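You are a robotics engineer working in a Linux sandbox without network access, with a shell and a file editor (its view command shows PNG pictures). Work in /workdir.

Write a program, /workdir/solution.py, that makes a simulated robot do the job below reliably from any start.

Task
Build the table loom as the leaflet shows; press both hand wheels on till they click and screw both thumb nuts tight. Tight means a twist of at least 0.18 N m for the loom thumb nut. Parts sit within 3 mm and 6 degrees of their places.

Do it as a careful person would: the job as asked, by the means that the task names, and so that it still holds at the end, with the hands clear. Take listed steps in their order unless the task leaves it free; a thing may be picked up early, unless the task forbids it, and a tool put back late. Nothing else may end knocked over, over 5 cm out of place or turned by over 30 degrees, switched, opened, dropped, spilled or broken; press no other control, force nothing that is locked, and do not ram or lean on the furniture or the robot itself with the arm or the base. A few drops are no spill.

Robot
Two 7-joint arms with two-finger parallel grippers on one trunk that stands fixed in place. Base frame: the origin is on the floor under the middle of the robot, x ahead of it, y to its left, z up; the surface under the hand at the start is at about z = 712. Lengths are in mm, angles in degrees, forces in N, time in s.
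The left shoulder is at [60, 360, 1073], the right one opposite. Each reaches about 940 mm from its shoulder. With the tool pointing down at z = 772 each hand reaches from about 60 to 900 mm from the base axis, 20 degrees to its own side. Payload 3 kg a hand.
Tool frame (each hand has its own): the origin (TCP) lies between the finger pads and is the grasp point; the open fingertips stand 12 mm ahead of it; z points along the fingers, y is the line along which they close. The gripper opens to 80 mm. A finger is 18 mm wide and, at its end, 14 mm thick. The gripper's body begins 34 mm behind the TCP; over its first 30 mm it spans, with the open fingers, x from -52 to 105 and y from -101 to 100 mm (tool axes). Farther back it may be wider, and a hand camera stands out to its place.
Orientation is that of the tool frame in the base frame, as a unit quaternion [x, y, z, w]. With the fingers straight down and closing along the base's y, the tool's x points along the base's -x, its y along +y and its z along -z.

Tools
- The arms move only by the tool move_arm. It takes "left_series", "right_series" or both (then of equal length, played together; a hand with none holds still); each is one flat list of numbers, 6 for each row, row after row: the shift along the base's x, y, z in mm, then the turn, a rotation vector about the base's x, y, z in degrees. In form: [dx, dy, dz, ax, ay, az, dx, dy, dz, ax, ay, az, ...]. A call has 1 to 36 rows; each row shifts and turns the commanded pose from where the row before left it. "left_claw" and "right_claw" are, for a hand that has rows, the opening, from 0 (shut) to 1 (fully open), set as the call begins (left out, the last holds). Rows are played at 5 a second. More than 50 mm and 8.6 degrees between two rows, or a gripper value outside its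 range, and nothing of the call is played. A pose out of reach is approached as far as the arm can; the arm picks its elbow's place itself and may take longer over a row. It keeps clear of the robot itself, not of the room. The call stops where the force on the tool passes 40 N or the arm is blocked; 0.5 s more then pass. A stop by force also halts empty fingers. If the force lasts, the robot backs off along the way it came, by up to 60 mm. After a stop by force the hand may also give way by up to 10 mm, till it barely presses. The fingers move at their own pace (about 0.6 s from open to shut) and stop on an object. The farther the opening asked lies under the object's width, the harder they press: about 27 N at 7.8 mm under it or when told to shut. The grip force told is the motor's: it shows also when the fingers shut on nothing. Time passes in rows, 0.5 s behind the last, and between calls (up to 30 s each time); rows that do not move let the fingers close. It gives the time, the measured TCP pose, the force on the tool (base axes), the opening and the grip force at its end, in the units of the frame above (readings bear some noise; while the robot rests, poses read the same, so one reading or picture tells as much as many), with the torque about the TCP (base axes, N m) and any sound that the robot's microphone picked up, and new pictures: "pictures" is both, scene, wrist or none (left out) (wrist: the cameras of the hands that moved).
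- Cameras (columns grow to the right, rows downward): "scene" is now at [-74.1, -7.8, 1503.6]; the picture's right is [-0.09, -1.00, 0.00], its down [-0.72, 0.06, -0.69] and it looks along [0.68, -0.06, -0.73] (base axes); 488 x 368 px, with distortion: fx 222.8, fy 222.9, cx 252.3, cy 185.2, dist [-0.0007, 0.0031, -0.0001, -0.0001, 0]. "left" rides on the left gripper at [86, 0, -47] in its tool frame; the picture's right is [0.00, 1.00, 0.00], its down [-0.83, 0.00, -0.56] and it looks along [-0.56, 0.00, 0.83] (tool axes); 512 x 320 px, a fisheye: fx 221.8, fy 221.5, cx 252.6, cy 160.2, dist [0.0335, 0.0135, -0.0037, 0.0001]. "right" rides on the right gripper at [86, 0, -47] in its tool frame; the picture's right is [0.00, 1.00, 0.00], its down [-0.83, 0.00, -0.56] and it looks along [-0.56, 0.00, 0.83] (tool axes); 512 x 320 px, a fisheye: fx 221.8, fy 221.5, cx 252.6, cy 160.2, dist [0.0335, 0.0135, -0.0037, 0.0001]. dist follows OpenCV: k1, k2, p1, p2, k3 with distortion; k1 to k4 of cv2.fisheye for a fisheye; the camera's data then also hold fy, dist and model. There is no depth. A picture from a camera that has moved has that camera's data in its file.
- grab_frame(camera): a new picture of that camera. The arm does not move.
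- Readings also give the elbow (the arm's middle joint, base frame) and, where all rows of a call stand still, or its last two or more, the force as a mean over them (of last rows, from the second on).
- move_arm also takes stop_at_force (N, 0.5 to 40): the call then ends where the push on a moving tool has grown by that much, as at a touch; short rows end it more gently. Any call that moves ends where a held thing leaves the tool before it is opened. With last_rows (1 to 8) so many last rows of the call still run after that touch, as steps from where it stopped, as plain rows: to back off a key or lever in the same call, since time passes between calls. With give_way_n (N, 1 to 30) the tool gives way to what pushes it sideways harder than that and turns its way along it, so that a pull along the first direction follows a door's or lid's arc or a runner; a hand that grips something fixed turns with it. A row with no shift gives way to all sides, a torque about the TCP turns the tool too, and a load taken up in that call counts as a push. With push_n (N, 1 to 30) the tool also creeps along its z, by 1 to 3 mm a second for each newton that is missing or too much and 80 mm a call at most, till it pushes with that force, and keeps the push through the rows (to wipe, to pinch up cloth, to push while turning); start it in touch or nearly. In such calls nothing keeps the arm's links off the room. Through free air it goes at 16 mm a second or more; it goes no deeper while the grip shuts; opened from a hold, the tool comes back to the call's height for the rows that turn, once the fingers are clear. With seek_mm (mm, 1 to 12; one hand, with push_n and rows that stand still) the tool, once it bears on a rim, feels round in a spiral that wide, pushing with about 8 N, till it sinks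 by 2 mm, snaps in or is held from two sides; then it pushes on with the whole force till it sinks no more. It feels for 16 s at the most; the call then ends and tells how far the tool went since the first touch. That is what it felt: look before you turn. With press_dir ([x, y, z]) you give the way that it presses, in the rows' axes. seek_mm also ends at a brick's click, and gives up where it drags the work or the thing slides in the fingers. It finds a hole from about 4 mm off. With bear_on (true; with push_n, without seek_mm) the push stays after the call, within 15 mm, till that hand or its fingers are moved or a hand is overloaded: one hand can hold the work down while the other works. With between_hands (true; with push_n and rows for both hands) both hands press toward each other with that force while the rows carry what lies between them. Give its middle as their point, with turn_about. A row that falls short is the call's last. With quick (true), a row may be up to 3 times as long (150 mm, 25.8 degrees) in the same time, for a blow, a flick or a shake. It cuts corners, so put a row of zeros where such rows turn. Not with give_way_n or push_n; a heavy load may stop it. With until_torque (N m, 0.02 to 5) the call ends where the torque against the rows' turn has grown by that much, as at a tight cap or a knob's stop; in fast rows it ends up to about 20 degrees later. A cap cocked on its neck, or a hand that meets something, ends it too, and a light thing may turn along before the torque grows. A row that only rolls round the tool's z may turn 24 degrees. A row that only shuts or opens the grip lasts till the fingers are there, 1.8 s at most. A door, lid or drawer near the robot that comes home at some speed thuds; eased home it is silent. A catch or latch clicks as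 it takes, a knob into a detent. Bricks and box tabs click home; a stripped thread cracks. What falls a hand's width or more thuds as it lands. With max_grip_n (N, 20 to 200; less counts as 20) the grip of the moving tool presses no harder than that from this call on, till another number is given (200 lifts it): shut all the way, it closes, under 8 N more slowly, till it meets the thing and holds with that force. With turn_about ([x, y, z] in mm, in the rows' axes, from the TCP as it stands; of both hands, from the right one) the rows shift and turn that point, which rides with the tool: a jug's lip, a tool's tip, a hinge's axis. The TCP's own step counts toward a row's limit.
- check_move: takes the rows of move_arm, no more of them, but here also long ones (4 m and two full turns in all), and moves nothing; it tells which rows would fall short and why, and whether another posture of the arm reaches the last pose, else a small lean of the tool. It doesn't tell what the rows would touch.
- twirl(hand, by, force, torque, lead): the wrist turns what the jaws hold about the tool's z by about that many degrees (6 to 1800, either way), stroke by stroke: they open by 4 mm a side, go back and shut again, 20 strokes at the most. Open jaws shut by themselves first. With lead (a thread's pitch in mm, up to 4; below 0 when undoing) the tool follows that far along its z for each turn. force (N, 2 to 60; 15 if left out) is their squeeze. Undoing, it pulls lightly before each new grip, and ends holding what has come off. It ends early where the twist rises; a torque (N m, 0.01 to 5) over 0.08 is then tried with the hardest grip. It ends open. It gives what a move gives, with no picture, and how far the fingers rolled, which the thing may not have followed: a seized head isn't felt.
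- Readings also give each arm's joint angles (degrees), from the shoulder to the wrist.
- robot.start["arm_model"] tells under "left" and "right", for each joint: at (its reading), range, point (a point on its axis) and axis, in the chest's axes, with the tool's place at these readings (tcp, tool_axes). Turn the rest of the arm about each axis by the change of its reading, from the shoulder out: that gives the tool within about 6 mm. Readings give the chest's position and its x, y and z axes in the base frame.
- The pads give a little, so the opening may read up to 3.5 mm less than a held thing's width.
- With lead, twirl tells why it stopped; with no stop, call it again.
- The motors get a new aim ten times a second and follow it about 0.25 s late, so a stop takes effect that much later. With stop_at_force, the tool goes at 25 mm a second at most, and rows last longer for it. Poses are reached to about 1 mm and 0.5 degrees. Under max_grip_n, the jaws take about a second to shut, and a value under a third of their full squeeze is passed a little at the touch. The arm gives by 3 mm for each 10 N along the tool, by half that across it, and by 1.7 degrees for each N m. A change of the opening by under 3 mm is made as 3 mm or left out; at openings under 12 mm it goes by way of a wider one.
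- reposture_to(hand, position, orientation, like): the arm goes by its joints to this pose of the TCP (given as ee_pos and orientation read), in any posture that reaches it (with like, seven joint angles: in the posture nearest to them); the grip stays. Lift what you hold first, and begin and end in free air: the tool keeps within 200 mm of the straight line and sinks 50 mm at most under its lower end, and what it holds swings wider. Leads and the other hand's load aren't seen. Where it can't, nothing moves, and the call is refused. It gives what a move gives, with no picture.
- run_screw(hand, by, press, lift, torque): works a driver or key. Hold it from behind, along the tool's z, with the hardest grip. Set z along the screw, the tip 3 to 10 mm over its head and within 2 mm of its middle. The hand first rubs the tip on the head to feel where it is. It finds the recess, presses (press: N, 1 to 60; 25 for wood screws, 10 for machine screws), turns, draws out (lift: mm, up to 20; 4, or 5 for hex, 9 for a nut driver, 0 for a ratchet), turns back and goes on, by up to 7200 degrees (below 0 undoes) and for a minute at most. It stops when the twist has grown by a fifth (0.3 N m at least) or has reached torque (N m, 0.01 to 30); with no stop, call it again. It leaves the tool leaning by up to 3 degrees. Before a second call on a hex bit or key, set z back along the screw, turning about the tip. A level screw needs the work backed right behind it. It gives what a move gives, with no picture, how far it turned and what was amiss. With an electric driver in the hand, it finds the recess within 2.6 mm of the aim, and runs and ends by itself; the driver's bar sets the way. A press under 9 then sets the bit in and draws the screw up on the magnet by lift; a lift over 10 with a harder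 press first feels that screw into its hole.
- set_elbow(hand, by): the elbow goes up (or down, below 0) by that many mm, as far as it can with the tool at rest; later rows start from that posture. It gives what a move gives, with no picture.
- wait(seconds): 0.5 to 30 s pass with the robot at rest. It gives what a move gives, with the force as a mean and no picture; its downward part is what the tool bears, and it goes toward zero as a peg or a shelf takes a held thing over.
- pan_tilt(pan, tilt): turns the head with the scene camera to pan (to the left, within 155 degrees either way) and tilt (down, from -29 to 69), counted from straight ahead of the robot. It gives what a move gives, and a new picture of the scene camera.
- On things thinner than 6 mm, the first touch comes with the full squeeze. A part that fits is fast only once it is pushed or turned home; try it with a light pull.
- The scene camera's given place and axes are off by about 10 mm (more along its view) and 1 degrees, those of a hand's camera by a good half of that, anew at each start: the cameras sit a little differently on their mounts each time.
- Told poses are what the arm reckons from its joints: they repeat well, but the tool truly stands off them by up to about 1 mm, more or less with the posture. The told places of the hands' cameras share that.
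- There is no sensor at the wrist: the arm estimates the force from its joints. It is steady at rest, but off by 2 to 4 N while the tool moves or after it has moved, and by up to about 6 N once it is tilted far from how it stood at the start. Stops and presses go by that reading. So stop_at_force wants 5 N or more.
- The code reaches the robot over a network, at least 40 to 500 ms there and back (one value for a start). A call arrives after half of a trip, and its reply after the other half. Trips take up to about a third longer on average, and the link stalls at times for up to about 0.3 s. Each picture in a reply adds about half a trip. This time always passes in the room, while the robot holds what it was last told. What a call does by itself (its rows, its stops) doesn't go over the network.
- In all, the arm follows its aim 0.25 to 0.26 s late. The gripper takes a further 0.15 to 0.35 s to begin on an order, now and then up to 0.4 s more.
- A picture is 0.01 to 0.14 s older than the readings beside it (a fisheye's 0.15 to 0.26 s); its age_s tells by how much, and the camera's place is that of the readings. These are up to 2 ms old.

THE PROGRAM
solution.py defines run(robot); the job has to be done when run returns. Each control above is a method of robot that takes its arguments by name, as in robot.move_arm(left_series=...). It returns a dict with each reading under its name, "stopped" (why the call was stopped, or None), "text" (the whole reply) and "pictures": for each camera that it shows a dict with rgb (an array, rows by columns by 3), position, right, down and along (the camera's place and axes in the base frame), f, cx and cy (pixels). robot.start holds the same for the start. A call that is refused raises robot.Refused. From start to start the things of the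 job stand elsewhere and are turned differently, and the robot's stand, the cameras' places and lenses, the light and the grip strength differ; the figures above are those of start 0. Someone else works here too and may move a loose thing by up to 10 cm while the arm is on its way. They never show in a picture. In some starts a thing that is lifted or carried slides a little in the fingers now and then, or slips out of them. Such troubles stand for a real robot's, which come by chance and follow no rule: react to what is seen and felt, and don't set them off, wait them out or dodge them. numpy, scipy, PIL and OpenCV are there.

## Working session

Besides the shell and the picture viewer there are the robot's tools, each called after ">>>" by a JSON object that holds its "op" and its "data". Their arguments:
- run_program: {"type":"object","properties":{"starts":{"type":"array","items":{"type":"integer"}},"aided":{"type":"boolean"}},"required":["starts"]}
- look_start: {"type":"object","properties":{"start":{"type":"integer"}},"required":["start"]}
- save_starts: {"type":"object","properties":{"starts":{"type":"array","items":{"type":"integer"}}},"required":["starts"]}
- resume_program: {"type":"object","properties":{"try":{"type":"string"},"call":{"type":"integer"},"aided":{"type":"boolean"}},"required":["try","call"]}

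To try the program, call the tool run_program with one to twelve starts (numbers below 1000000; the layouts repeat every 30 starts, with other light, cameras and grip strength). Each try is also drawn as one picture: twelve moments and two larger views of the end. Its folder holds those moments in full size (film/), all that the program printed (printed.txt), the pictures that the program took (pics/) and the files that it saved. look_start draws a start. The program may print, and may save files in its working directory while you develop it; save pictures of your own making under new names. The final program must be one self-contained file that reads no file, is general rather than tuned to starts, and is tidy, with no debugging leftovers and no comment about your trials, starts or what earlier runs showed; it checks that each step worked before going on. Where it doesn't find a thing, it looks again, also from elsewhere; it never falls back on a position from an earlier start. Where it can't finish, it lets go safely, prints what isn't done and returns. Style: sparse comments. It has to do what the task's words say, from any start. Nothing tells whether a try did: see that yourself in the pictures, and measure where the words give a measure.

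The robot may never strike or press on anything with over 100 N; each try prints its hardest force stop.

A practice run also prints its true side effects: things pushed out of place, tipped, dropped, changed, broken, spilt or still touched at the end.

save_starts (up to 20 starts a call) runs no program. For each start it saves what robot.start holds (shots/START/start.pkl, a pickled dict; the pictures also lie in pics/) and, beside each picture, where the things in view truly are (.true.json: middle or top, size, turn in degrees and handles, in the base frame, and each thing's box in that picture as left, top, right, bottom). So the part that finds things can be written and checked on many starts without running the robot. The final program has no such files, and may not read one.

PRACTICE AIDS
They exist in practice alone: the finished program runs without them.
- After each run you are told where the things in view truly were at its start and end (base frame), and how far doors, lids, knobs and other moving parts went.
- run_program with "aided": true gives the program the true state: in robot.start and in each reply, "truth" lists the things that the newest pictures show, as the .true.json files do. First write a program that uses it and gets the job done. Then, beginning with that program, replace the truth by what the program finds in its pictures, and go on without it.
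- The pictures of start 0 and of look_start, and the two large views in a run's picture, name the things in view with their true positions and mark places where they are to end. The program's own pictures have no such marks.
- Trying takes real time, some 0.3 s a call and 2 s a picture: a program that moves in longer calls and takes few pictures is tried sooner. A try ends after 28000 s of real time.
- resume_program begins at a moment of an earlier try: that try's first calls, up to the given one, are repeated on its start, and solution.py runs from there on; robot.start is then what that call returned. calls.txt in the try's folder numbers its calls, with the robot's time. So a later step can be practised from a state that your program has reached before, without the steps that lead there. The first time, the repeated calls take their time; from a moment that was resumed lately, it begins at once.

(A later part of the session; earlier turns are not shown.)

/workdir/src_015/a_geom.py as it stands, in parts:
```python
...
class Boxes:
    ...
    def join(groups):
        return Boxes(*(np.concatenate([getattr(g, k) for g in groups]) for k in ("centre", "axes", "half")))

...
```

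```bash
cd /workdir && cat src/h_look.py
```

```text
# ---------------------------------------------------------------- getting about and looking

TABLE_HEIGHT = 712.0
# What the left hand looks at for an overview, and from where: x, y, yaw, tilt, distance. The right one mirrors it.
OVERVIEW = [(-60, 340, 0, 12, 250), (-60, 230, -75, 52, 265), (-70, 270, 60, 45, 265), (50, 190, 10, 25, 245),
            (-100, 90, 0, 10, 225), (70, 40, -20, 50, 270), (20, 20, -90, 28, 225), (-130, 110, -150, 30, 245)]
LOOSE = ("key", "nut", "shuttle")
SEEN, GLIMPSED = 0.7, 0.38
ROOM = 14.0


def raised(T, z):
    return shift(0, 0, max(z - T[2, 3], 0)) @ T


class Observer:
    """Moves the hands through free air and keeps the scene true to what their cameras see."""

    def __init__(self, robot):
        self.link = Link(robot)
        self.arms = [Arm(self.link, name) for name in ("left", "right")]
        self.scene = Scene(np.eye(4), self.arms)

    def room(self, arm, poses, opening):
        obstacles = self.scene.obstacles()
        gaps = [clearance(HAND, poses, obstacles, width) for width in (opening, arm.width)]
        if arm.load:
            gaps.append(clearance(arm.load.shape.boxes, poses @ inv(arm.hold), obstacles))
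        return np.min(gaps)

    def glide(self, arm, goal, **options):
        if norm(step(arm.aim, goal)) < 0.4 and options.get("opening") is None:
            return
        for _ in range(2):
            stopped = arm.go(goal, **options)
            self.check_load(arm)
            if not stopped and not arm.misses(goal):
                # Each move lands a little off, so the aim is only trimmed toward the reading.
                arm.aim = stepped(goal, 0.2 * step(goal, arm.pose))
                return
            arm.aim = arm.pose
            if stopped:
                break
        self.scene.failures.append((arm, goal))
        raise Trouble(f"the {arm.name} hand did not get through: {stopped or 'out of reach'}")

    def check_load(self, arm):
        if arm.load and (arm.width < arm.gripped - 4 or "left the" in (self.link.state["stopped"] or "")):
            thing, arm.load = arm.load, None
            thing.pose = arm.pose @ inv(arm.hold)
            self.lose(thing)

    def lose(self, thing):
        self.scene.parts.remove(thing)
        self.scene.lost.append(thing)
        for seat in self.scene.seats:
            if seat.part is thing:
                seat.part, seat.done = None, False
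        raise Trouble(f"lost the {thing.kind}")

    def travel(self, arm, goal, opening=None, alone=True):
        """Goes up as far as needed, across and down; with `alone`, the other arm gets out of the way first."""
        for other in self.arms if alone else []:
            if other is not arm and other.misses(other.home):
                self.travel(other, other.home, alone=False)
        for z in np.arange(min(arm.aim[2, 3], goal[2, 3]), self.scene.kit[2, 3] + 420, 15):
            start, end = raised(arm.aim, z), raised(goal, z)
            if self.room(arm, [start] + arm.line(start, end, 12), arm.width if opening is None else opening) >= ROOM:
                break
        self.glide(arm, start, pace=25)
        try:
            self.glide(arm, end, opening=opening, rest=1)
        except Trouble:
            self.scene.failures.append((arm, goal))
            raise
        self.glide(arm, goal, pace=20, rest=1)

    def look(self, arm, near):
        """A picture, by which the kit's frame is also trimmed around a point."""
        view, scene = arm.snap(), self.scene
        loom = [scene.base] + [s.part for s in scene.seats if s.done and s.kind in ("side", "bar")]
        x, y, _ = np.abs(apply(inv(scene.kit), near))
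        for fixed in [loom] * int(x < 100 and y < 130) + [loom + [scene.mat] + scene.holders]:
            others = [t for t in scene.screens() if t not in fixed]
            others += [arm.load.at(arm.pose @ inv(arm.hold))] if arm.load else []
            fit = Fit([view], fixed, others, shift(near), (1.5, 1.5, 0.7, 0, 0, 0.3))
            if fit.support > 0.25 and fit.count > 150:
                scene.move_kit(fit.move)
                break
        return view

    def look_at(self, thing, taken, distances):
        for arm, pose in self.scene.viewpoints(thing, taken, distances)[:1]:
            self.travel(arm, pose, 80)
            return self.look(arm, thing.middle)
        raise Trouble(f"no view of the {thing.kind}")

    def overview(self, arm):
        views, obstacles = [], self.scene.obstacles()
        for x, y, yaw, tilt, distance in OVERVIEW:
            wish = self.scene.kit @ facing((x, arm.side * y, 0), arm.side * yaw, tilt, distance)
            back = unit((arm.chain.point[0] - wish[:3, 3]) * (1, 1, 0))
            poses = np.array([shift(d * back + h * Z) @ wish for h in range(0, 101, 20) for d in range(0, 200, 20)])
            for pose in poses[(arm.chain.solve(poses)[1] > 5) & (clearance(HAND, poses, obstacles, 80) > ROOM)][:1]:
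                self.travel(arm, pose, 80)
                views.append(arm.snap())
        return views

    def find_kit(self):
        views = [View(picture) for picture in self.link.state["pictures"].values()]
        for pan in (0, -40, 40, None):
            kit, score = find_mat(views, TABLE_HEIGHT)
            if score > 0.3:
                return kit
            if pan is not None:
                views.append(View(self.link.call("pan_tilt", pan=pan, tilt=45)["pictures"]["scene"]))
        raise Trouble("the mat with the loom's parts is not in sight")

    def survey(self):
        scene, views = self.scene, []
        scene.move_kit(self.find_kit() @ inv(scene.kit))
        for arm in self.arms:
            own = self.overview(arm)
            arm.cast = colour_cast(own)
            for view in own:
                view.cast = arm.cast
            things = [t.at(inv(scene.kit) @ t.pose) for t in [scene.mat, scene.base] + scene.standing()]
            arm.offset, kit, support = calibrate(own, things, scene.kit)
            scene.move_kit(kit @ inv(scene.kit))
            if support < 0.2:
                raise Trouble("the loom's parts can't be made out")
            views += own
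        scene.room[0].pose = scene.kit
        scene.room[1:] = bystanders(views, scene.kit, scene.standing())
        for thing in scene.parts:
            seen, mark = track(self.nearest(views, thing.middle, thing), thing, scene.screens(thing), (1.5, .7, .4, .5, .5, .7))
            thing.pose, thing.sure = seen.pose, mark > SEEN
        for kind in LOOSE:
            self.discover(kind, views)

    def nearest(self, views, point, but=None):
        clear = [v for v in views if v.sees(point[None, None], self.scene.screens(but))[1].all()]
        return sorted(clear or views, key=lambda v: norm(v.eye - point))[:3]

    def missing(self, kind):
        return sum(s.kind == kind for s in self.scene.seats) - sum(t.kind == kind for t in self.scene.parts)

    def discover(self, kind, views):
        """Adds the missing things of a kind that the views show."""
        scene = self.scene
        found = [identify(kind, spot, self.nearest(views, spot), scene.kit, scene.screens())[0]
                 for _, spot in spots(kind, views, scene.kit, scene.standing())[:self.missing(kind) + 3]]
        for mark, thing in sorted(found, key=lambda f: -f[0]):
            known = any(t.kind == kind and norm(t.middle - thing.middle) < 15 for t in scene.parts)
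            if mark > SEEN and self.missing(kind) and not known:
                thing.sure = False
                scene.parts.append(thing)

    def search(self, kind, last_seen=None):
        """Looks for missing things, first where one was last seen, then all over the mat."""
        views, missing = [], self.missing(kind)
        for k in range(4 if last_seen else 0):
            below = last_seen.at(shift(0, 0, self.scene.kit[2, 3] - last_seen.middle[2]) @ last_seen.pose)
            views.append(self.look_at(below, views, (230, 280)))
            if k:
                self.discover(kind, views[-3:])
                if self.missing(kind) < missing:
                    return
        self.discover(kind, [view for arm in self.arms for view in self.overview(arm)])
        if self.missing(kind) == missing:
            raise Trouble(f"a {kind} can't be found")

    def inspect(self, thing):
        """Looks from several sides until it is clear how the thing lies."""
        scene, views = self.scene, []
        for k in range(4):
            views.append(self.look_at(thing, views, thing.shape.radius + np.array([100, 130, 170])))
            mark, best = track(views, thing, scene.screens(thing), (1.5, 1.5, 1, 3, 3, 3))[::-1]
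            found = [(mark - 0.1, best)]
            if k and thing.kind in RESTS:
                found += identify(thing.kind, thing.middle, views, scene.kit, scene.screens(thing))
            mark, best = max(found, key=lambda f: f[0])
            rival = max([m for m, t in found if not alike(t, best)], default=0)
            if k and mark > SEEN:
                thing.pose = best.pose
                if mark > rival + 0.12 or k == 3:
                    thing.sure = True
                    return
            elif k:
                break
        self.lose(thing)
```

```bash
cd /workdir && cat src/i_build.py
```

```text
# ---------------------------------------------------------------- building

TWIST, STROKE = 0.28, 150
WHEEL_HOME, NUT_HOME = -81.5, 118.5


class Builder(Observer):
    askew = False

    def descend(self, arm, goal):
        """Lowers the open hand by feel; gives whether the way was free."""
        for pace in (5, 3, 3):
            if not arm.feel(goal, pace) or arm.pose[2, 3] < goal[2, 3] + 2.5:
                return True
            arm.go(shift(0, 0, 2) @ arm.aim)
        return False

    def seize(self, arm, goal, width):
        """Goes down and shuts the fingers; comes back unless they meet something of that width."""
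        start, opening = arm.aim, arm.width
        if self.descend(arm, goal) and abs(arm.grip(0) - width) < 3:
            return True
        self.scene.failures.append((arm, goal))
        arm.grip(opening)
        arm.go(start, pace=15)
        return False

    def grasp(self, thing, move):
        """Looks at the thing from just above it, and takes it."""
        arm, scene = move.arm, self.scene
        tips = apply(thing.pose @ move.reach, box(9, move.opening / 2 + 14, (12,)))[:, 2].min()
        above = shift(0, 0, max(35, apply(thing.pose, thing.shape.corners)[:, 2].max() + 16 - tips))
        self.travel(arm, above @ thing.pose @ move.reach, move.opening)
        view = self.look(arm, thing.middle)
        seen, mark = track([view], thing, scene.screens(thing), (1.5, 1.5, 0.4, 0.7, 0.7, 50 / thing.shape.radius))
        thing.sure = False
        if mark < SEEN or norm(seen.middle - thing.middle) > 4:
            raise Trouble(f"the {thing.kind} is not as last seen")
        thing.pose = seen.pose
        self.glide(arm, above @ thing.pose @ move.reach)
        if not self.seize(arm, thing.pose @ move.reach, move.width):
            raise Trouble(f"no grip on the {thing.kind}")
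        arm.load, arm.gripped, arm.origin = thing, arm.width, inv(scene.kit) @ thing.pose
        arm.hold = arm.first_hold = squared(inv(thing.pose) @ arm.pose, move.hold)

    def lift(self, arm, by):
        stuck = arm.feel(shift(by) @ arm.aim, 5, 25)
        self.check_load(arm)
        if stuck:
            raise Trouble(f"the {arm.load.kind} is stuck")

    def gauge(self, arm, near):
        """Looks how the load sits between the fingers."""
        view = self.look(arm, near)
        held = arm.load.at(arm.pose @ inv(arm.first_hold))
        (seen, mark), (slid, rival) = (track([view], held, self.scene.screens(), spread, 800, arm.pose) for spread in
                                       ((1, 0.4, 0.7, 0.4, 1.5, 0.4), (4, 0.4, 4, 0.4, 8, 0.4)))
        if rival > max(mark + 0.12, GLIMPSED):
            arm.hold = arm.first_hold = inv(slid.pose) @ arm.pose
        elif mark > GLIMPSED:
            arm.hold = inv(seen.pose) @ arm.pose

    def lower(self, arm, goal, entry):
        """Leads the load to its goal by feel; gives whether it got there."""
        way, short, wheel = -unit(entry), np.inf, abs(entry[2]) < 1
        for _ in range(4):
            touched = arm.feel(shift((3 if wheel else 6) * way) @ goal @ arm.hold, 3)
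            self.check_load(arm)
            before, short = short, step(arm.pose, goal @ arm.hold)[:3] @ way
            # A wheel that misses its stub first pushes the beam ahead of it, so it has to get beyond its goal.
            if not touched or short < (-1.5 if wheel else 0.5):
                return True
            if short > before - 0.7 or wheel and short < 6:
                return not wheel and short < min(5, 0.2 * norm(entry))
        return False

    def put(self, arm, goal, entry):
        """Brings the load into a pose in the kit's frame, against the direction of `entry`."""
        scene = self.scene
        before = shift(entry) @ goal
        self.travel(arm, shift(0, 0, 20) @ scene.kit @ before @ arm.hold)
        self.gauge(arm, apply(scene.kit, goal[:3, 3]))
        for aside in [0 * Y, 0 * Y] + [s * axis for axis in (Y, np.cross(Y, unit(entry))) for s in (1.8, -1.8)]:
            for _ in range(3):
                self.glide(arm, scene.kit @ before @ arm.hold, pace=10, rest=1)
                self.gauge(arm, apply(scene.kit, goal[:3, 3]))
                if norm(step(arm.aim, scene.kit @ before @ arm.hold)) < 2:
                    break
            self.glide(arm, scene.kit @ shift(aside) @ before @ arm.hold)
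            start = arm.aim
            if self.lower(arm, scene.kit @ shift(aside) @ goal, scene.kit[:3, :3] @ entry):
                return
            arm.feel(start, 5, 25)
        self.askew = True
        raise Trouble(f"the {arm.load.kind} does not go in")

    def let_go(self, arm, way):
        thing, arm.load = arm.load, None
        thing.pose, thing.handled, thing.sure = arm.pose @ inv(arm.hold), True, True
        arm.grip(arm.gripped + RELEASE)
        arm.go(shift(32 * way) @ arm.aim, pace=10, rest=1)

    def shows_seated(self, seat, views):
        """Whether the views show the seat's part in its place, and where they show it."""
        thing, others = seat.part, self.scene.screens(seat.part)
        frame, play = shift(thing.middle) @ turn(rotvec(self.scene.kit)), np.array([1 + 2 * (thing.kind == "wheel"), 0.7, 0.7])
        (_, mark), (seen, rival) = (track(views, thing, others, k * np.r_[play, np.full(3, 30 / thing.shape.radius)], 800, frame)
                                    for k in (1, 4))
        miss = step(thing.pose, seen.pose)
        return mark > GLIMPSED and (rival < mark + 0.12 or norm(miss[:3] / play) < 3 and norm(miss[3:]) < 4), seen.pose

    def check_seat(self, seat, views):
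        """Makes sure that the seat's part is in its place, from more sides if in doubt."""
        thing = seat.part
        thing.pose = min((self.scene.kit @ seat.pose @ T for T in seat.turns), key=lambda T: norm(step(T, thing.pose)))
        for k in range(3):
            if k == len(views):
                views.append(self.look_at(thing, views, thing.shape.radius + np.array([100, 130, 170])))
            seated, pose = self.shows_seated(seat, views)
            if seated:
                return
        seat.done = False
        if not seat.fast:
            seat.part, thing.pose, thing.sure = None, pose, False
        raise Trouble(f"the {thing.kind} does not sit right")

    def carry(self, thing, seats, aside=False):
        if not thing.sure:
            self.inspect(thing)
        move = self.scene.plan(thing, seats, aside)
        if not move:
            thing.sure = False
            raise Trouble(f"no way to take the {thing.kind}")
        arm, entry = move.arm, move.seat.entry if move.seat else 15 * Z
        self.grasp(thing, move)
        self.lift(arm, 25 * Z)
        clicks = self.link.clicks
        self.put(arm, move.goal, entry)
        self.let_go(arm, unit(self.scene.kit[:3, :3] @ entry))
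        if move.seat:
            view = self.look(arm, thing.middle)
            move.seat.part, move.seat.clicks = thing, clicks
            self.check_seat(move.seat, [view])
            move.seat.done = thing.kind not in ("wheel", "nut")
        else:
            thing.pose = self.scene.kit @ move.goal

    def spare(self, kind):
        seated = [s.part for s in self.scene.seats]
        return [t for t in self.scene.parts if t.kind == kind and t not in seated]

    def free_seats(self, kind):
        return [s for s in self.scene.seats if s.kind == kind and not s.part]

    def clear_way(self):
        """Sets aside the loose things that the rising loom would shut in."""
        scene = self.scene
        for thing in [t for kind in LOOSE for t in self.spare(kind) if not t.handled]:
            x, y, _ = apply(inv(scene.kit), thing.middle)
            if x > -150 and abs(y) < 230:
                if not thing.sure:
                    self.inspect(thing)
                seats = self.free_seats(thing.kind)
                if x > 0 and scene.pickups(thing)[0].min() > 5:
                    self.slide_heddles(thing)
                if scene.pickups(thing, seats[0])[0].min() > scene.pickups(thing)[0].min() + 1.5:
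                    self.carry(thing, seats, aside=True)

    def slide_heddles(self, thing):
        """Draws the heddles forward in their holder, if that opens the way to the thing."""
        scene = self.scene
        heddles = self.spare("blue heddle") + self.spare("yellow heddle")
        rests = [t.pose for t in heddles]
        for t in heddles:
            t.pose = t.pose @ shift(-30 - apply(inv(scene.kit), t.middle)[0], 0, 0)
        cost, lane = scene.pickups(thing)[0].min(), Boxes.join([t.boxes for t in heddles])
        for t, pose in zip(heddles, rests):
            t.pose = pose
        blockers = [t for kind in LOOSE for t in self.spare(kind) if t.boxes.gaps(lane).min() < 6]
        if cost >= scene.pickups(thing)[0].min() - 1 or any(np.isinf(scene.pickups(t)[0].min()) for t in blockers):
            return
        for t in blockers:
            self.carry(t, self.free_seats(t.kind), aside=True)
        for t in heddles:
            move = scene.plan(t, self.free_seats(t.kind))
            by = -30 - apply(inv(scene.kit), t.middle)[0]
            if move and by < -5:
                self.grasp(t, move)
                arm = move.arm
                arm.go(shift(0, 0, 2) @ arm.aim)
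                arm.feel(shift(by * scene.kit[:3, 0]) @ arm.aim)
                arm.feel(shift(0, 0, -5) @ arm.aim, 2)
                self.check_load(arm)
                self.let_go(arm, Z)

    def straighten(self):
        """Sets the sides upright in their slots by shutting the fingers on their studs."""
        scene, self.askew = self.scene, False
        for seat in [s for s in scene.seats[:2] if s.part and self.free_seats("bar")]:
            poses = np.array([tool((seat.pose[0, 3], 0, 118), yaw, lean) for yaw in (90, -90) for lean in SLIGHT])
            cost = scene.strain(scene.kit @ poses, 50.0, scene.obstacles(seat.part))
            k, j = np.unravel_index(cost.argmin(), cost.shape)
            if np.isfinite(cost[k, j]):
                arm = self.arms[k]
                self.travel(arm, shift(0, 0, 35) @ scene.kit @ poses[j], 50)
                self.look(arm, apply(scene.kit, poses[j, :3, 3]))
                if self.seize(arm, scene.kit @ poses[j], 6):
                    arm.grip(30)
                    arm.go(shift(0, 0, 35) @ arm.aim, pace=15)

    def press(self, seat):
        """Pushes a wheel along its stub till it clicks, while the other hand holds the loom."""
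        scene, clicks = self.scene, seat.clicks
        for holder, hold, presser, touch in scene.press_postures(seat.part)[:1]:
            way = scene.kit[:3, 0]
            self.travel(holder, shift(0, 0, 60) @ hold, 60)
            if not self.seize(holder, hold, 12):
                raise Trouble("no hold on the loom")
            try:
                holder.go(shift(0, 0, -4) @ hold, pace=1)
                self.travel(presser, shift(-22 * way) @ touch, 0, alone=False)
                presser.go(shift(-5 * way) @ touch, pace=6)
                rest = presser.force
                for depth in np.arange(-3.5, 24, 1.5):
                    stopped = presser.go(shift(depth * way) @ touch)
                    beyond = step(touch, presser.pose)[:3] @ way
                    if stopped or self.link.clicks > clicks or (rest - presser.force) @ way > 33 or beyond > 12:
                        break
                presser.go(shift(-22 * way) @ touch, pace=5)
            finally:
                holder.go(hold, pace=1)
                holder.grip(30)
                holder.go(shift(0, 0, 60) @ hold, pace=15)
            self.travel(presser, presser.home, alone=False)
            scene.failures += [(presser, touch)] * (self.link.clicks == clicks)
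        if self.link.clicks == clicks:
            self.check_seat(seat, [])
            raise Trouble("the wheel does not click")
        seat.pose[0, 3], seat.done, seat.fast = WHEEL_HOME, True, True

    def twist(self, arm, rest):
        """Turns the nut in small steps with a firm grip; gives whether it bore the full twist."""
        start, borne = arm.aim, 0
        arm.grip(0, max_grip_n=36)
        for deg in range(3, 76, 3):
            arm.go(start @ turn(Z, deg))
            borne = borne + 1 if arm.reading("ft_torque")[2] - rest > TWIST else 0
            if borne == 2:
                break
        arm.grip(34)
        arm.go(start)
        return borne == 2

    def tighten(self, seat):
        """Runs a nut down with a light grip, stroke by stroke, and then twists it tight."""
        scene, nut = self.scene, seat.part
        poses = np.array([tool((*seat.pose[:2, 3], NUT_HOME + 10), yaw) for yaw in range(180, -180, -15)])
        cost = scene.strain(scene.kit @ poses, 38.0, scene.obstacles(nut))
        cost += [np.abs(arm.chain.split(scene.kit @ poses)[2] + 45) / 30 for arm in self.arms]
        cost = np.max([np.roll(cost, -k, 1) for k in range(STROKE // 15 + 1)], 0)
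        k, j = np.unravel_index(cost.argmin(), cost.shape)
        arm, rests = self.arms[k], []
        self.travel(arm, shift(0, 0, 30) @ scene.kit @ poses[j] @ turn(Z, STROKE / 2), 38)
        seen, mark = track([self.look(arm, nut.middle)], nut, scene.screens(nut), (1.5, 1.5, 1.5, 1, 1, 0))
        start = shift((seen.middle - nut.middle) * (1, 1, 0) * (mark > SEEN)) @ scene.kit @ poses[j]
        arm.go(shift(0, 0, 20) @ start, pace=10)
        for _ in range(24 if self.descend(arm, start) else 0):
            rests.append(arm.reading("ft_torque")[2])
            if seat.done or arm.grip(0, max_grip_n=20) < 20:
                break
            seat.fast = True
            resists = arm.go(start @ turn(Z, STROKE), until_torque=0.2)
            arm.grip(34)
            arm.go(start)
            seat.done = bool(resists) and self.twist(arm, np.mean(rests[-8:]))
        arm.grip(38, max_grip_n=200)
        arm.go(shift(0, 0, 35) @ arm.aim, pace=10, rest=1)
        seat.pose[2, 3] = NUT_HOME if seat.fast else seat.pose[2, 3]
        self.check_seat(seat, [self.look(arm, nut.middle)])
        if not seat.done:
            raise Trouble("the nut does not get tight")

    def advance(self, seat):
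        scene = self.scene
        while scene.lost:
            thing = scene.lost.pop()
            self.search(thing.kind, thing)
        if seat.part:
            return self.press(seat) if seat.kind == "wheel" else self.tighten(seat)
        if seat.kind == "side":
            self.clear_way()
        if self.askew:
            self.straighten()
        if not self.spare(seat.kind):
            self.search(seat.kind)
        thing = max(self.spare(seat.kind), key=lambda t: apply(inv(scene.kit), t.middle)[1])
        self.carry(thing, self.free_seats(seat.kind) if seat.kind == "key" else [seat])

    def free_hands(self):
        """Puts back whatever a hand still holds, and lifts the hands clear."""
        for arm in self.arms:
            if arm.load:
                self.put(arm, arm.origin, 25 * Z)
                self.let_go(arm, Z)

    def build(self):
        self.survey()
        for seat in self.scene.seats:
            for _ in range(16 if seat.kind == "key" else 7):
                try:
                    if not seat.done:
                        self.free_hands()
                        self.advance(seat)
                except Trouble as trouble:
                    print(f"{seat}: {trouble}")
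            if not seat.done:
                break
        for arm in self.arms:
            self.travel(arm, arm.home, alone=False)


def run(robot):
    builder = Builder(robot)
    try:
        builder.build()
    except Trouble as trouble:
        print(trouble)
    undone = [str(seat) for seat in builder.scene.seats if not seat.done]
    print("Not done: " + ", ".join(undone) if undone else "The loom is built.")
```

```bash
cd /workdir && cat src/e_fit.py src/f_find.py
```

```text
# ---------------------------------------------------------------- fitting shapes to pictures

def fingers(pose, width):
    return [Thing("finger", pose @ turn(Z, a) @ shift(0, width / 2, 0), FINGER) for a in (0, 180)]


class Edges:
    """The points on the edges of some things that show in a view."""

    def __init__(self, view, things, others, most=900):
        rows = []
        for k, thing in enumerate(things):
            s = thing.shape
            sight = unit(apply(inv(thing.pose), view.eye) - s.point)
            a, b = (sight * s.n1).sum(1), (sight * s.n2).sum(1)
            i = np.nonzero((a * b < 0) | (s.sharp & (np.minimum(a, b) > 0.12)))[0]
            R = thing.pose[:3, :3].T
            rows.append(np.c_[apply(thing.pose, s.point[i]), s.tangent[i] @ R * s.pitch, (s.n1 + s.n2)[i] @ R,
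                              (a * b)[i] < 0, np.full(len(i), k)])
        rows = np.vstack(rows)
        pixel = view.project(rows[:, :3])
        length = norm(view.project(rows[:, :3] + rows[:, 3:6]) - pixel) * view.frames(pixel)
        spacing = max(2.0, length.sum() / most)
        rows = rows[np.diff(np.cumsum(np.r_[0, length]) // spacing) > 0]
        for group, grow in ((things, -0.15), (others, -0.15), (view.fingers, 1.5)):
            for thing in group:
                rows = rows[~thing.hides(view.eye, rows[:, :3], grow)]
        self.view, self.kinds, self.owner = view, [t.kind for t in things], rows[:, 10].astype(int)
        self.point = rows[:, :3]
        sight = unit(self.point - view.eye)
        out = unit(np.cross(sight, rows[:, 3:6]))
        out *= np.sign((out * rows[:, 6:9]).sum(1))[:, None]
        self.rim = rows[:, 9] > 0
        for k, thing in enumerate(things):
            i = self.rim & (self.owner == k)
            self.rim[i] = ~thing.hides(view.eye, (self.point + out + 2 * thing.shape.radius * sight)[i], 0)
        self.pixel = view.project(self.point)
        slopes = np.stack([view.project(self.point + 0.1 * e) - self.pixel for e in np.eye(3)], 2) * 10
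        self.along = unit((slopes @ rows[:, 3:6, None])[..., 0])
        across = self.along[:, ::-1] * (1, -1)
        self.across = across * np.where((across * (slopes @ out[..., None])[..., 0]).sum(1) < 0, -1, 1)[:, None]
        self.rate = (self.across[:, None] @ slopes)[:, 0]

    def jacobian(self, frame):
        """How far each point goes outward in the picture for a small move in the given frame."""
        rate = self.rate @ frame[:3, :3]
        return np.c_[rate, np.radians(np.cross(apply(inv(frame), self.point), rate))]

    def profiles(self, offsets, exact=False):
        """At each offset outward of each point: how strong an edge is there, and how much the own colour ends."""
        if not len(self.point):
            return np.zeros((2, 0, len(offsets)))
        pace = offsets[1] - offsets[0]
        pixels = self.pixel[:, None] + offsets[:, None] * self.across[:, None]
        colours = sum(sample(self.view.image, pixels + t * self.along[:, None], cv2.INTER_CUBIC) for t in (-1.1, 0, 1.1))
        shades = np.maximum(colours / 3, 0) + 18
        # Logarithms treat light and shade alike, but shift an edge toward its darker side.
        shades = shades ** 1.6 / (1.5 * (shades ** 1.6).mean(1, keepdims=True)) if exact else np.log(shades)
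        strength = norm(gaussian_filter1d(shades, 0.7 / pace, axis=1, order=1, mode="nearest")) / pace
        own = np.zeros(strength.shape)
        for k in np.unique(self.owner):
            mask = self.view.mask(*COLOURS.get(self.kinds[k], ("wood",)))
            own[self.owner == k] = sample(mask, pixels[self.owner == k])
        ends = -gaussian_filter1d(own, 1.8 / pace, axis=1, order=1, mode="nearest") * 2.5 * 1.8 / pace
        return strength, ends * self.rim[:, None]


DICE = np.random.default_rng(0).standard_normal((1500, 6))
DICE[0] = 0
FAINT, SWELL, WEIGHT = 0.09, 0.4, 0.5


def rough_move(edges, frame, spread, tries):
    """The move within the spread that lays the edges best onto the pictures, and its score."""
    J = np.vstack([e.jacobian(frame) for e in edges]) * spread
    reach = int(np.clip(2.5 * np.percentile(norm(J), 90) + 4, 6, 40))
    strength, ends = np.concatenate([e.profiles(np.arange(-reach, reach + 1.0)) for e in edges], 1)
    merit = gaussian_filter1d(strength ** 2 / (strength ** 2 + FAINT ** 2), 0.7, axis=1) * 0.5 + ends
    merit[:, [0, -1]] = 0
    best, rows = np.zeros(6), np.arange(len(J))[:, None]
    for scale, count in ((1.1, tries), (0.45, tries // 3), (0.2, tries // 4), (0.08, tries // 4)):
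        moves = best + scale * DICE[:count] * (np.array(spread) > 0)
        score = merit[rows, np.clip(J @ moves.T + reach + 0.5, 0, 2 * reach).astype(int)].mean(0)
        score -= 0.003 * (moves ** 2).sum(1)
        best = moves[score.argmax()]
    return best * spread, score.max()


class Fit:
    """Moves things as one body, by about `spread` in the axes of `frame`, so that their edges match the views."""

    def __init__(self, views, things, others, frame, spread, tries=400, rounds=(3.0, 2.0, 1.5)):
        spread = np.array(spread, float)
        self.step, self.support, self.count, self.information = np.zeros(6), 0.0, 0, np.zeros((6, 6))
        self.frame, self.score = frame, 0.0
        middles = np.array([t.middle for t in things])
        girth = max(t.shape.radius for t in things) + 2 * spread[:3].max()
        screens = [[t for t in others if t.hides(view.eye, middles, girth).any()] for view in views]
        for reach in (None,) * (tries > 0) + rounds:
            moved = [t.at(self.move @ t.pose) for t in things]
            edges = [Edges(view, moved, screen) for view, screen in zip(views, screens)]
            self.count = sum(len(e.point) for e in edges)
            if self.count < 12:
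                self.support = self.score = 0.0
                return
            if reach is None:
                self.step, self.score = rough_move(edges, frame, spread, tries)
            else:
                self.refine(edges, spread, reach)

    @property
    def move(self):
        return self.frame @ small(self.step) @ inv(self.frame)

    def refine(self, edges, spread, reach):
        offsets = np.arange(-7, 7.1, 0.5)
        J = np.vstack([e.jacobian(self.frame @ shift(self.step[:3])) for e in edges])
        strength, ends = np.concatenate([e.profiles(offsets, True) for e in edges], 1)
        a, b, c = strength[:, :-2], strength[:, 1:-1], strength[:, 2:]
        place = offsets[1:-1] + 0.25 * (c - a) / np.maximum(2 * b - a - c, 1e-9)
        merit = (b > a) * (b >= c) * b ** 2 / (b ** 2 + FAINT ** 2) * np.maximum(0.5 + ends[:, 1:-1], 0.1)
        # A seventh unknown lets all outlines swell a little, so that blur is not taken for nearness.
        J = np.c_[J, np.concatenate([e.rim for e in edges])]
        prior, change = 1 / np.r_[spread ** 2 + 1e-8, SWELL ** 2], np.zeros(7)
        for width in np.linspace(reach / 2, reach / 3, 4):
            miss = np.clip(place - (J @ change)[:, None], -9, 9)
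            pull = WEIGHT * merit * np.exp(-0.5 * (miss / width) ** 2)
            information = (J.T * pull.sum(1)) @ J
            change += np.linalg.solve(information + np.diag(prior),
                                      J.T @ (pull * miss).sum(1) - prior * (np.r_[self.step, 0] + change))
        self.step, self.information = self.step + change[:6], information[:6, :6] / WEIGHT
        self.support = float((merit * np.exp(-0.5 * (miss / 0.8) ** 2)).max(1).mean())


def calibrate(views, things, kit):
    """The camera's offset on its mount and the kit's frame, from views of things that lie in that frame."""
    offset = np.eye(4)
    slack = np.diag(np.square([0.5, 0.5, 0.5, 0.1, 0.1, 0.1]))
    for spread, tries in (((11, 11, 8, 0.6, 0.6, 1.2), 1500), ((3, 3, 3, 0.4, 0.4, 0.4), 400), ((2, 2, 2, 1, 1, 1), 0)):
        seen = []
        for view in views:
            view.pose = view.told @ offset
            fit = Fit([view], [t.at(kit @ t.pose) for t in things], [], shift(view.eye), spread, tries)
            doubt = np.linalg.inv(fit.information + 1e-4 * np.eye(6)) * 4 + slack
            seen.append((view.told, inv(kit) @ inv(fit.move) @ view.pose, np.linalg.cholesky(np.linalg.inv(doubt)).T,
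                         fit.support))

        def misses(v):
            return np.concatenate([weight @ step(told @ offset @ small(v[:6]), kit @ small(v[6:]) @ camera)
                                   for told, camera, weight, _ in seen]
                                  + [rotvec(kit @ small(v[6:]))[:2] / 0.1, v / 15])

        found = least_squares(misses, np.zeros(12), loss="soft_l1").x
        found = least_squares(misses, found, loss="cauchy", f_scale=2).x
        offset, kit = offset @ small(found[:6]), kit @ small(found[6:])
    for view in views:
        view.pose = view.told @ offset
    return offset, kit, np.median([s[3] for s in seen])

# ---------------------------------------------------------------- finding loose things

# How each kind of thing may lie: its own direction that points up, and the yaws that tell it apart.
HALF, FULL = range(0, 180, 20), range(0, 360, 20)
RESTS = {
    "key": [(Z, HALF), (X, FULL), (Y, FULL), (unit(X + Z), FULL), (-Z, HALF)],
    "nut": [(Z, [0]), (-Z, [0]), (unit(X + 1.7 * Z), range(0, 360, 45)), (X, HALF)],
    "shuttle": [(Z, HALF), (unit(Y + 2.5 * Z), FULL), (Y, FULL), (-Z, HALF)],
    "wheel": [(Z, FULL), (X, [0]), (-X, [0])],
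    "beam": [(Z, range(0, 360, 10))],
    "rod": [(Z, range(0, 180, 10))],
    "bar": [(Z, range(0, 180, 10)), (-Z, range(0, 180, 10))],
}
# The colours that give each kind away, how high they lie and how wide their patch is.
SIGNS = {"key": (("dark",), 14, 7), "nut": (("brass", "yellow"), 9, 7), "shuttle": (("purple",), 16, 4),
         "wheel": (("red",), 15, 9), "beam": (("cream",), 13, 20), "blue heddle": (("blue",), 20, 25),
         "yellow heddle": (("yellow",), 20, 25)}


def upright(up):
    return turn(X, 180) if up @ Z < -0.999 else swing(up, Z)


def ground(points):
    """The height of the table, the mat or the base under points in the kit's frame."""
    x, y = points[..., 0], np.abs(points[..., 1])
    on_mat = (x > MAT_X[0]) & (x < MAT_X[1]) & (y < MAT_Y[1])
    return np.where((np.abs(x) < 75) & (y < 125), 0, np.where(on_mat, MAT_Z, TABLE_Z))


def votes(views, points, colours, things):
    """For each point of a lattice the share of the views that show one of the colours there."""
    yes, total = 0, 0.3
    for view in views:
        pixels, seen = view.sees(points, things)
        weight = seen * (250 / norm(points - view.eye)) ** 2
        yes, total = yes + weight * sample(view.mask(*colours), pixels), total + weight
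    return (yes / total).astype(np.float32)


def spots(kind, views, kit, things):
    """Where things of this kind may lie, the likeliest place first."""
    colours, height, size = SIGNS[kind]
    cell = 2.5
    points = lattice(np.arange(-232, 230, cell), np.arange(-520, 520, cell), 0)
    points[..., 2] = cv2.blur(ground(points), (7, 7)) + height
    points = apply(kit, points)
    share = votes(views, points, colours, things) ** 2
    blob = cv2.GaussianBlur(share, (0, 0), size / cell) - 0.7 * cv2.GaussianBlur(share, (0, 0), 3 * size / cell)
    peaks = np.argwhere((blob == cv2.dilate(blob, np.ones((15, 15)))) & (blob > 0.04))
    return sorted(((blob[i, j], points[i, j]) for i, j in peaks), key=lambda p: -p[0])


def track(views, thing, others, spread, tries=400, frame=None):
    """The thing as the views show it near its present pose, and a mark for the match (about 0 to 2)."""
    fit = Fit(views, [thing], others, shift(thing.middle) if frame is None else frame, spread, tries)
    thing, mark = thing.at(fit.move @ thing.pose), fit.support + fit.score
    for view in views if thing.kind == "shuttle" else []:
        face = np.sign(thing.pose[:3, 2] @ (view.eye - thing.middle))
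        yarn = sample(view.mask("purple"), view.project(apply(thing.pose, 8 * face * Z))[None, None]).item()
        mark += (0.4 * face * yarn - 0.3) / len(views)
    return thing, mark


def settled(thing, kit):
    """The thing laid flat on the ground, if it nearly lies so."""
    ups = [s * up for up, _ in RESTS[thing.kind] if np.abs(up).max() == 1 for s in (1, -1)]
    up = thing.pose[:3, :3] @ min(ups, key=lambda up: angle(up, thing.pose[2, :3]))
    pose = shift(thing.middle) @ swing(up, Z) @ shift(-thing.middle) @ thing.pose
    corners = apply(inv(kit) @ pose, thing.shape.corners)
    lifts = np.unique(ground(corners)) - corners[:, 2].min()
    lift = lifts[np.abs(lifts).argmin()]
    return thing.at(shift(lift * Z) @ pose) if angle(up, Z) < 12 and abs(lift) < 4 else None


def alike(a, b):
    """Whether two poses of a thing fill much the same space."""
    p, q = (apply(t.pose, t.shape.corners) for t in (a, b))
    return norm(p[:, None] - q).min(1).max() < 0.25 * a.shape.radius


def identify(kind, spot, views, kit, others):
    """Marks and likely poses for a thing of this kind near a spot, the best first."""
    shape, floor = SHAPES[kind], apply(kit, Z * ground(apply(inv(kit), spot)))[2]
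    guesses, found = [], []
    for up, yaws in RESTS[kind]:
        row = []
        for yaw in yaws:
            pose = turn(Z, yaw) @ upright(up) @ shift(-shape.point.mean(0))
            thing = Thing(kind, shift(*spot[:2], floor - apply(pose, shape.corners)[:, 2].min()) @ pose)
            fit = Fit(views, [thing], others, shift(thing.middle), (3, 3, 2, 3, 3, 6), 300, ())
            row.append((fit.score, thing.at(fit.move @ thing.pose)))
        guesses += sorted(row, key=lambda g: -g[0])[:3]
    for _, thing in sorted(guesses, key=lambda g: -g[0])[:9]:
        thing, mark = track(views, thing, others, (1.5, 1.5, 1.5, 6, 6, 5))
        found.append((mark - 0.15, thing))
        if thing := settled(thing, kit):
            found.append(track(views, thing, others, (1, 1, 0.6, 0.1, 0.1, 3))[::-1])
    return sorted(found, key=lambda f: -f[0])


def bystanders(views, kit, things):
    """Blocks that stand for the leaflet, which leans back, and for books or the like beside the mat."""
    cell, found = 2.5, []
    floor = lattice(np.arange(-200, 400, cell), np.arange(-680, 680, cell), TABLE_Z + 4)
    off_mat = ground(floor) == TABLE_Z
    for colours, lean in ((("white", "cream", "dark"), 28), (("maroon", "red", "blue"), 0)):
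        share = cv2.blur(votes(views, apply(kit, floor), colours, things), (3, 3))
        patch = cv2.morphologyEx(((share > 0.45) & off_mat).astype(np.uint8), cv2.MORPH_CLOSE, np.ones((5, 5)))
        for outline in cv2.findContours(patch, cv2.RETR_EXTERNAL, cv2.CHAIN_APPROX_NONE)[0]:
            if cv2.contourArea(outline) * cell ** 2 < 5000:
                continue
            rim = floor[outline[:, 0, 1], outline[:, 0, 0]]
            away = heading(rim.mean(0) - np.clip(rim.mean(0), (MAT_X[0], MAT_Y[0], 0), (MAT_X[1], MAT_Y[1], 0)))
            lines = []
            for yaw in np.arange(away - 35, away + 35, 0.5):
                x = apply(turn(Z, -yaw), rim)[:, 0]
                lines += [((np.abs(x - d) < 2.5).sum(), yaw, d) for d in x.min() + np.arange(0, 50, 1.0)]
            _, yaw, distance = max(lines)
            frame = turn(Z, yaw) @ shift(distance, 0, TABLE_Z)
            x, y, _ = apply(inv(frame), rim).T
            ends = y[np.abs(x) < 12].min() - 3, y[np.abs(x) < 12].max() + 3
            frame = kit @ frame @ turn(Y, lean)
            wall = lattice(np.arange(56, 300, 2.0), np.linspace(*ends, 20)[4:-4], 130)[..., ::-1]
            height = 330
            for view in [] if lean else views:
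                pixels, seen = view.sees(apply(frame, wall), things)
                clear = (seen & (sample(view.mask(*colours), pixels) < 0.3)).mean(1) > 0.8
                height = wall[clear, 0, 2].min(initial=height)
            found.append(Thing("bystander", frame, Shape([box((0 if lean else -8, 200), ends, (0, height))], 50)))
    return found
```

```bash
cd /workdir && cat dev/log.py; cat L; cat mk.py; cat dev/ed.py; cat dev/tr.py; ls runs | tail -20; ls dev
```

```text
# ================================================================ dev harness
import pickle, time, traceback
np.set_printoptions(precision=1,suppress=True,linewidth=200,sign=' ')
class D: n=0; truth={}; now=[]; snaps=[]; B=None; depth=0; f=None; quiet=0; states={}
def log(*a):
    if D.f is None: D.f=open('log.txt','w')
    D.f.write('%4d %6.1f '%(D.n,D.B.link.state['time'] if D.B else 0)+' '*D.depth+' '.join(str(x) for x in a)+'\n'); D.f.flush()
def f1(v): return '['+' '.join('%.1f'%x for x in np.ravel(v))+']'
def kitp(p): return f1(apply(inv(D.B.scene.kit),p))
def terr(th):
    nm={'wheel':'hand wheel'}.get(th.kind,th.kind)
    T=[t for t in D.now if nm in t['name']]
    if not T: return ''
    t=min(T,key=lambda t:norm(t['centre']-th.middle))
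    return 'TRUE err'+f1(th.middle-t['centre'])+' yaw %.1f/%d tilt %.1f/%d'%(heading(th.pose[:3,0])%180,t['yaw']%180,angle(th.pose[:3,2],Z),t['tilt'])
_call=Link.call
def call(self,control,**k):
    D.n+=1
    r=_call(self,control,**k)
    if control=='grab_frame': D.now=r.get('truth') or []
    extra=[l for l in r.get('text','').split('\n') if l and not l.startswith(('time','left_','right_','chest','head','left joint','right joint','stops so far','picture','truth'))]
    if control!='grab_frame':
        h=k.get('hand') or ('left' if 'left_series' in k else 'right')
        if extra or 'stop_at_force' in k or D.verbose:
            log('.',control,h[0],f1(r[h+'_ee_pos']),'F',f1(r[h+'_wrist_force']),'T',r[h+'_ft_torque'][2],'w',r[h+'_width'],' | '.join(extra).replace("the force on the tool changed by as much as was asked; the commanded pose now lies on the row's line, as far along as the tool got",'touch')[:260])
    return r
Link.call=call; D.verbose=False
def state():
    B=D.B; s=B.scene
    return dict(kit=s.kit,parts=[(t.kind,t.pose,t.sure,t.handled) for t in s.parts],room=[(t.kind,t.pose,t.shape.pieces) for t in s.room],
        seats=[(s.parts.index(x.part) if x.part else None,x.done,x.pose.copy()) for x in s.seats],lost=[(t.kind,t.pose) for t in s.lost],
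        arms=[(a.offset,a.cast,s.parts.index(a.load) if a.load else None,a.hold,a.pose,a.width) for a in B.arms])
def restore(B,S):
    s=B.scene; s.move_kit(S['kit']@inv(s.kit)); s.parts=[]
    for k,p,su,h in S['parts']: t=Thing(k,np.array(p)); t.sure=su; t.handled=h; s.parts.append(t)
    s.room=[Thing(k,p,Shape(pc,500 if k=='table' else 50)) for k,p,pc in S['room']]; s.lost=[Thing(*x) for x in S['lost']]
    for x,(i,d,p) in zip(s.seats,S['seats']): x.part=None if i is None else s.parts[i]; x.done=d; x.pose=p; x.fast=d and x.kind in('wheel','nut')
    for a,(o,c,l,h,_,w) in zip(B.arms,S['arms']): a.offset=o; a.cast=c; a.load=None if l is None else s.parts[l]; a.hold=h; a.gripped=w
_snap=Arm.snap
def snap(self):
    v=_snap(self); v.n=D.n; D.snaps.append(dict(n=D.n,arm=self.name,truth=D.now,state=state())); return v
Arm.snap=snap
def show(x):
    if isinstance(x,Thing): return x.kind+kitp(x.middle)
    if isinstance(x,Arm): return x.name
    if isinstance(x,Move): return 'move'
    if isinstance(x,View): return 'v%d'%x.n
    if isinstance(x,np.ndarray): return f1(x[:3,3]) if x.shape==(4,4) else f1(x)
    if isinstance(x,list): return '('+','.join(show(y) for y in x[:4])+')'
    if isinstance(x,float): return '%.2f'%x
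    return str(x)
def wrap(cls,name,before=True,after=None,verbose=False):
    f=getattr(cls,name,None)
    if f is None: return
    def g(self,*a,**k):
        if before: log(name,*[show(x) for x in a],*(['%s=%s'%(q,show(x)) for q,x in k.items()]))
        D.depth+=1; v=D.verbose; D.verbose=v or verbose
        try: r=f(self,*a,**k)
        finally: D.depth-=1; D.verbose=v
        if after: log(name,'->',after(self,r,*a))
        return r
    setattr(cls,name,g)
def descr(sc,m,th,*a):
    if not m: return 'NONE'
    A=th.pose@m.reach; B=sc.kit@m.goal@m.hold; c=m.arm.chain
    return '%s c%.1f w%d o%d pick(l%d y%d m%d) put(l%d y%d m%d) hold%s %s'%(m.arm.name[0],m.cost,m.width,m.opening,leaning(A),c.split(A)[1],c.solve([A])[1][0],leaning(B),c.split(B)[1],c.solve([B])[1][0],f1(m.hold[:3,3]),m.seat or ('stage',m.goal[:3,3].round().tolist(),round(angle(m.goal[:3,2],Z))))
for n in 'survey search grasp put slide_heddles straighten carry review'.split(): wrap(Builder,n)
wrap(Builder,'press',verbose=True); wrap(Builder,'tighten'); wrap(Builder,'twist',after=lambda s,r,*a:r,verbose=True)
wrap(Builder,'inspect',after=lambda s,r,t,*a:show(t)+' up'+f1(t.pose[2,:3])+terr(t))
wrap(Builder,'lower',False,lambda s,r,a,g,e:str(r)+' miss'+f1(step(g,a.pose@inv(a.hold)))+('' if r else ' !!'))
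wrap(Builder,'shows_seated',False,lambda s,r,*a:str(r[0])+('' if r[0] else ' !!'))
_ms=Arm.misses
def misses(self,goal):
    r=_ms(self,goal)
    if r and norm(step(self.aim,goal))<1: log('!! misses',self.name,f1(step(goal,self.pose)),f1(self.reading('joint angles')))
    return r
Arm.misses=misses
wrap(Builder,'discover',False,lambda s,r,k,*a:' '.join(show(t) for t in s.scene.parts if t.kind==k))
wrap(Scene,'plan',False,descr)
_adv=Builder.advance
def advance(self,seat):
    log('=====',seat,'cpu %.0f'%time.process_time()); D.states[D.n]=state()
    if STOP and STOP in str(seat): raise KeyboardInterrupt
    return _adv(self,seat)
Builder.advance=advance
_tr=Trouble.__init__
def tinit(self,*a): _tr(self,*a); log('!! TROUBLE',*a)
Trouble.__init__=tinit
_track=track
def track(views,thing,others,spread,tries=400,frame=None):
    r=_track(views,thing,others,spread,tries,frame)
    if not D.quiet:
        F=shift(thing.middle) if frame is None else frame
        log('track',thing.kind,show(views),'mark %.2f'%r[1],f1(step(np.eye(4),inv(F)@r[0].pose@inv(thing.pose)@F)),terr(r[0]))
    return r
_ident=identify
def identify(kind,spot,views,*a,**k):
    D.quiet+=1
    try: r=_ident(kind,spot,views,*a,**k)
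    finally: D.quiet-=1
    if r: log('identify',show(views),show(r[0][1]),'mark %.2f rival %.2f'%(r[0][0],max([m for m,t in r if not alike(t,r[0][1])],default=0)),'up',f1(r[0][1].pose[2,:3]))
    return r
_mk=Scene.move_kit
def move_kit(self,move):
    K=self.kit; _mk(self,move)
    if D.B: log('kit',f1(self.kit[:3,3]),'yaw %.2f'%heading(self.kit[:3,0]),'by',f1(step(K,self.kit)[:3]))
Scene.move_kit=move_kit
_init=Builder.__init__
def init(self,robot):
    if RESUME: robot.start.setdefault('arm_model',AM)
    _init(self,robot); D.B=self
    if RESUME:
        import base64
        D.n,S=pickle.loads(base64.b64decode(RESUME)); restore(self,S); self.survey=lambda:None
Builder.__init__=init
_run=run
def run(robot):
    try: _run(robot)
    except KeyboardInterrupt: pass
    except Exception: log(traceback.format_exc()); print(traceback.format_exc()[-600:])
    finally:
        log('END cpu %.0f'%time.process_time()); pickle.dump((D.snaps,D.states),open('snaps.pkl','wb'))
#!/bin/bash
# L run from to [grep -v pattern]
awk -v a=$2 -v b=$3 '$1>=a && $1<=b' /workdir/runs/$1/log.txt | grep -v "${4:-zzzz}" | grep -v "${K:-kit \[}" | sed 's/^ *\([0-9]*\) *[0-9.]* */\1 /; s/-0\.0\b/0/g; s/\([ []\)0\.0\b/\10/g; s/move_arm //; s/stopped in row [0-9]* ([a-z]* hand): //; s/ T [-0-9.]* w/ w/; s/; the commanded pose is now the measured one//; s/([a-z ,]* key)$//; s/ cpu [0-9]*//; s/hand out of reach, approached as far as the arm can/OOR/; s/ (1 is at the shoulder)//' | cut -c1-${W:-190}
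# python3 mk.py [final] [stop=word] [resume=run:call] [extra=file]
import sys,glob,pickle,base64
a=dict((x+'=').split('=')[:2] for x in sys.argv[1:])
s='\n'.join(open(f).read() for f in sorted(glob.glob('/workdir/src/*.py')))
if 'final' not in a:
    R=None
    if 'resume' in a:
        d,n=a['resume'].split(':'); st=pickle.load(open(f'/workdir/runs/{d}/snaps.pkl','rb'))[1]
        R=base64.b64encode(pickle.dumps((int(n),st[int(n)]))).decode()
    s+='\nSTOP=%r\nRESUME=%r\n'%(a.get('stop'),R)+open('/workdir/dev/am.py').read()+open('/workdir/dev/log.py').read()
    if 'extra' in a: s+=open(a['extra']).read()
open('/workdir/solution.py','w').write(s); compile(s,'s','exec')
def sub(f,a,b,n=1):
    s=open(f).read(); assert s.count(a)>=1,(f,a); open(f,'w').write(s.replace(a,b) if n==0 else s.replace(a,b,n))
def between(f,a,b,new):
    s=open(f).read(); i=s.index(a); j=s.index(b,i) if b else len(s); open(f,'w').write(s[:i]+new+s[j:])
A,B,C,D,E,F,G,H,I=sorted(__import__('glob').glob('/workdir/src/*.py'))[:9]; LOG='/workdir/dev/log.py'
# python3 dev/tr.py run n.. : truth in true kit frame
import sys,pickle,numpy as np
d=sys.argv[1]; S={x['n']:x for x in pickle.load(open(f'/workdir/runs/{d}/snaps.pkl','rb'))[0]}; n=int(d.split('start')[1])
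K=np.array([715,-110-{4:100,13:100,21:100,23:50}.get(n%30,0),732])
for n in sys.argv[2:]:
    print(n,'; '.join('%s %s y%d t%d'%(t['name'].split()[-1],','.join('%d'%x for x in t['centre']-K),t['yaw'],t['tilt']) for t in sorted(S[int(n)]['truth'],key=lambda t:t['name'])))
014_start3
014_start4
014_start5
014_start9
015_start10
015_start12
015_start14
015_start22
016_start22
017_start22
018_start22
019_start22
020_start0
020_start1
020_start10
020_start12
020_start14
020_start17
020_start3
020_start4
am.py
ba.py
ba2.py
cal0.pkl
cal0v.pkl
cal14.pkl
cam.py
e1.py
e2.py
e3.py
ed.py
ld.py
lib0.py
log.py
m.py
ov.py
p0.py
t1.py
t10.py
t11.py
t12.py
t13.py
t14.py
t15.py
t16.py
t17.py
t18.py
t2.py
t3.py
t4.py
t5.py
t6.py
t7.py
t8.py
t9.py
tr.py
two.py
two2.py
v.py
x0.py
x1.py
x2.py
x3.py
x4.py
x5.py
x6.py
x7.py
x8.py
```

```bash
cd /workdir && grep -n "=====" runs/020_start17/log.txt | awk '{print $2,$3,$5,$6,$7,$8}' | tr '\n' ';'; echo; python3 - <<'E'
import pickle,numpy as np
S=pickle.load(open('/workdir/runs/020_start17/snaps.pkl','rb'))[0]
K=np.array([715,-110,732])
last=None
for x in S:
    s=' '.join('%s t%d'%(','.join('%d'%v for v in t['centre']-K),t['tilt']) for t in sorted(x['truth'],key=lambda t:t['centre'][0]) if 'side' in t['name'] and abs(t['centre'][1]+110)<50)
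    if s and s!=last and x['n']<400: print(x['n'],s,end=' | ')
    last=s
E
```

```text
34 58.6 near side cpu 20;66 129.2 far side cpu 26;99 181.0 left beam cpu 31;117 209.7 right beam cpu 32;134 232.7 far left key cpu;156 274.3 far left key cpu;179 316.0 far left key cpu;202 351.0 far left key cpu;220 377.8 left wheel cpu 40;238 403.7 left wheel cpu 41;264 442.5 right wheel cpu 41;282 465.9 right wheel cpu 42;309 506.7 left rod cpu 42;326 531.1 right rod cpu 43;344 555.4 blue heddle cpu 44;362 586.0 yellow heddle cpu 45;398 650.8 bar cpu 46 ;455 714.3 bar cpu 47 ;526 796.5 bar cpu 49 ;566 861.2 bar cpu 51 ;570 869.0 bar cpu 52 ;576 881.7 bar cpu 53 ;
53 -61,0,94 t0 | 55 -60,0,74 t1 | 60 -61,0,74 t1 | 66 -61,0,56 t0 | 78 -61,0,56 t0 60,-2,95 t0 | 80 -61,0,56 t0 60,-1,76 t2 | 84 -61,0,56 t0 60,0,75 t2 | 88 -61,0,56 t0 59,-1,74 t2 | 94 -61,0,56 t0 60,0,75 t2 | 99 -61,0,56 t0 60,-1,56 t0 | 156 -60,0,56 t0 60,-1,56 t0 | 179 -61,-1,56 t0 60,-1,56 t0 | 267 -59,0,56 t0 61,-1,56 t0 | 312 -58,-1,56 t0 62,-1,56 t0 | 383 -58,-1,56 t0 70,-1,57 t8 | 389 -58,-1,56 t0 79,-1,58 t16 | 395 -58,-1,56 t0 85,-1,57 t22 | 398 -58,-1,56 t0 86,-1,57 t23 | 
```

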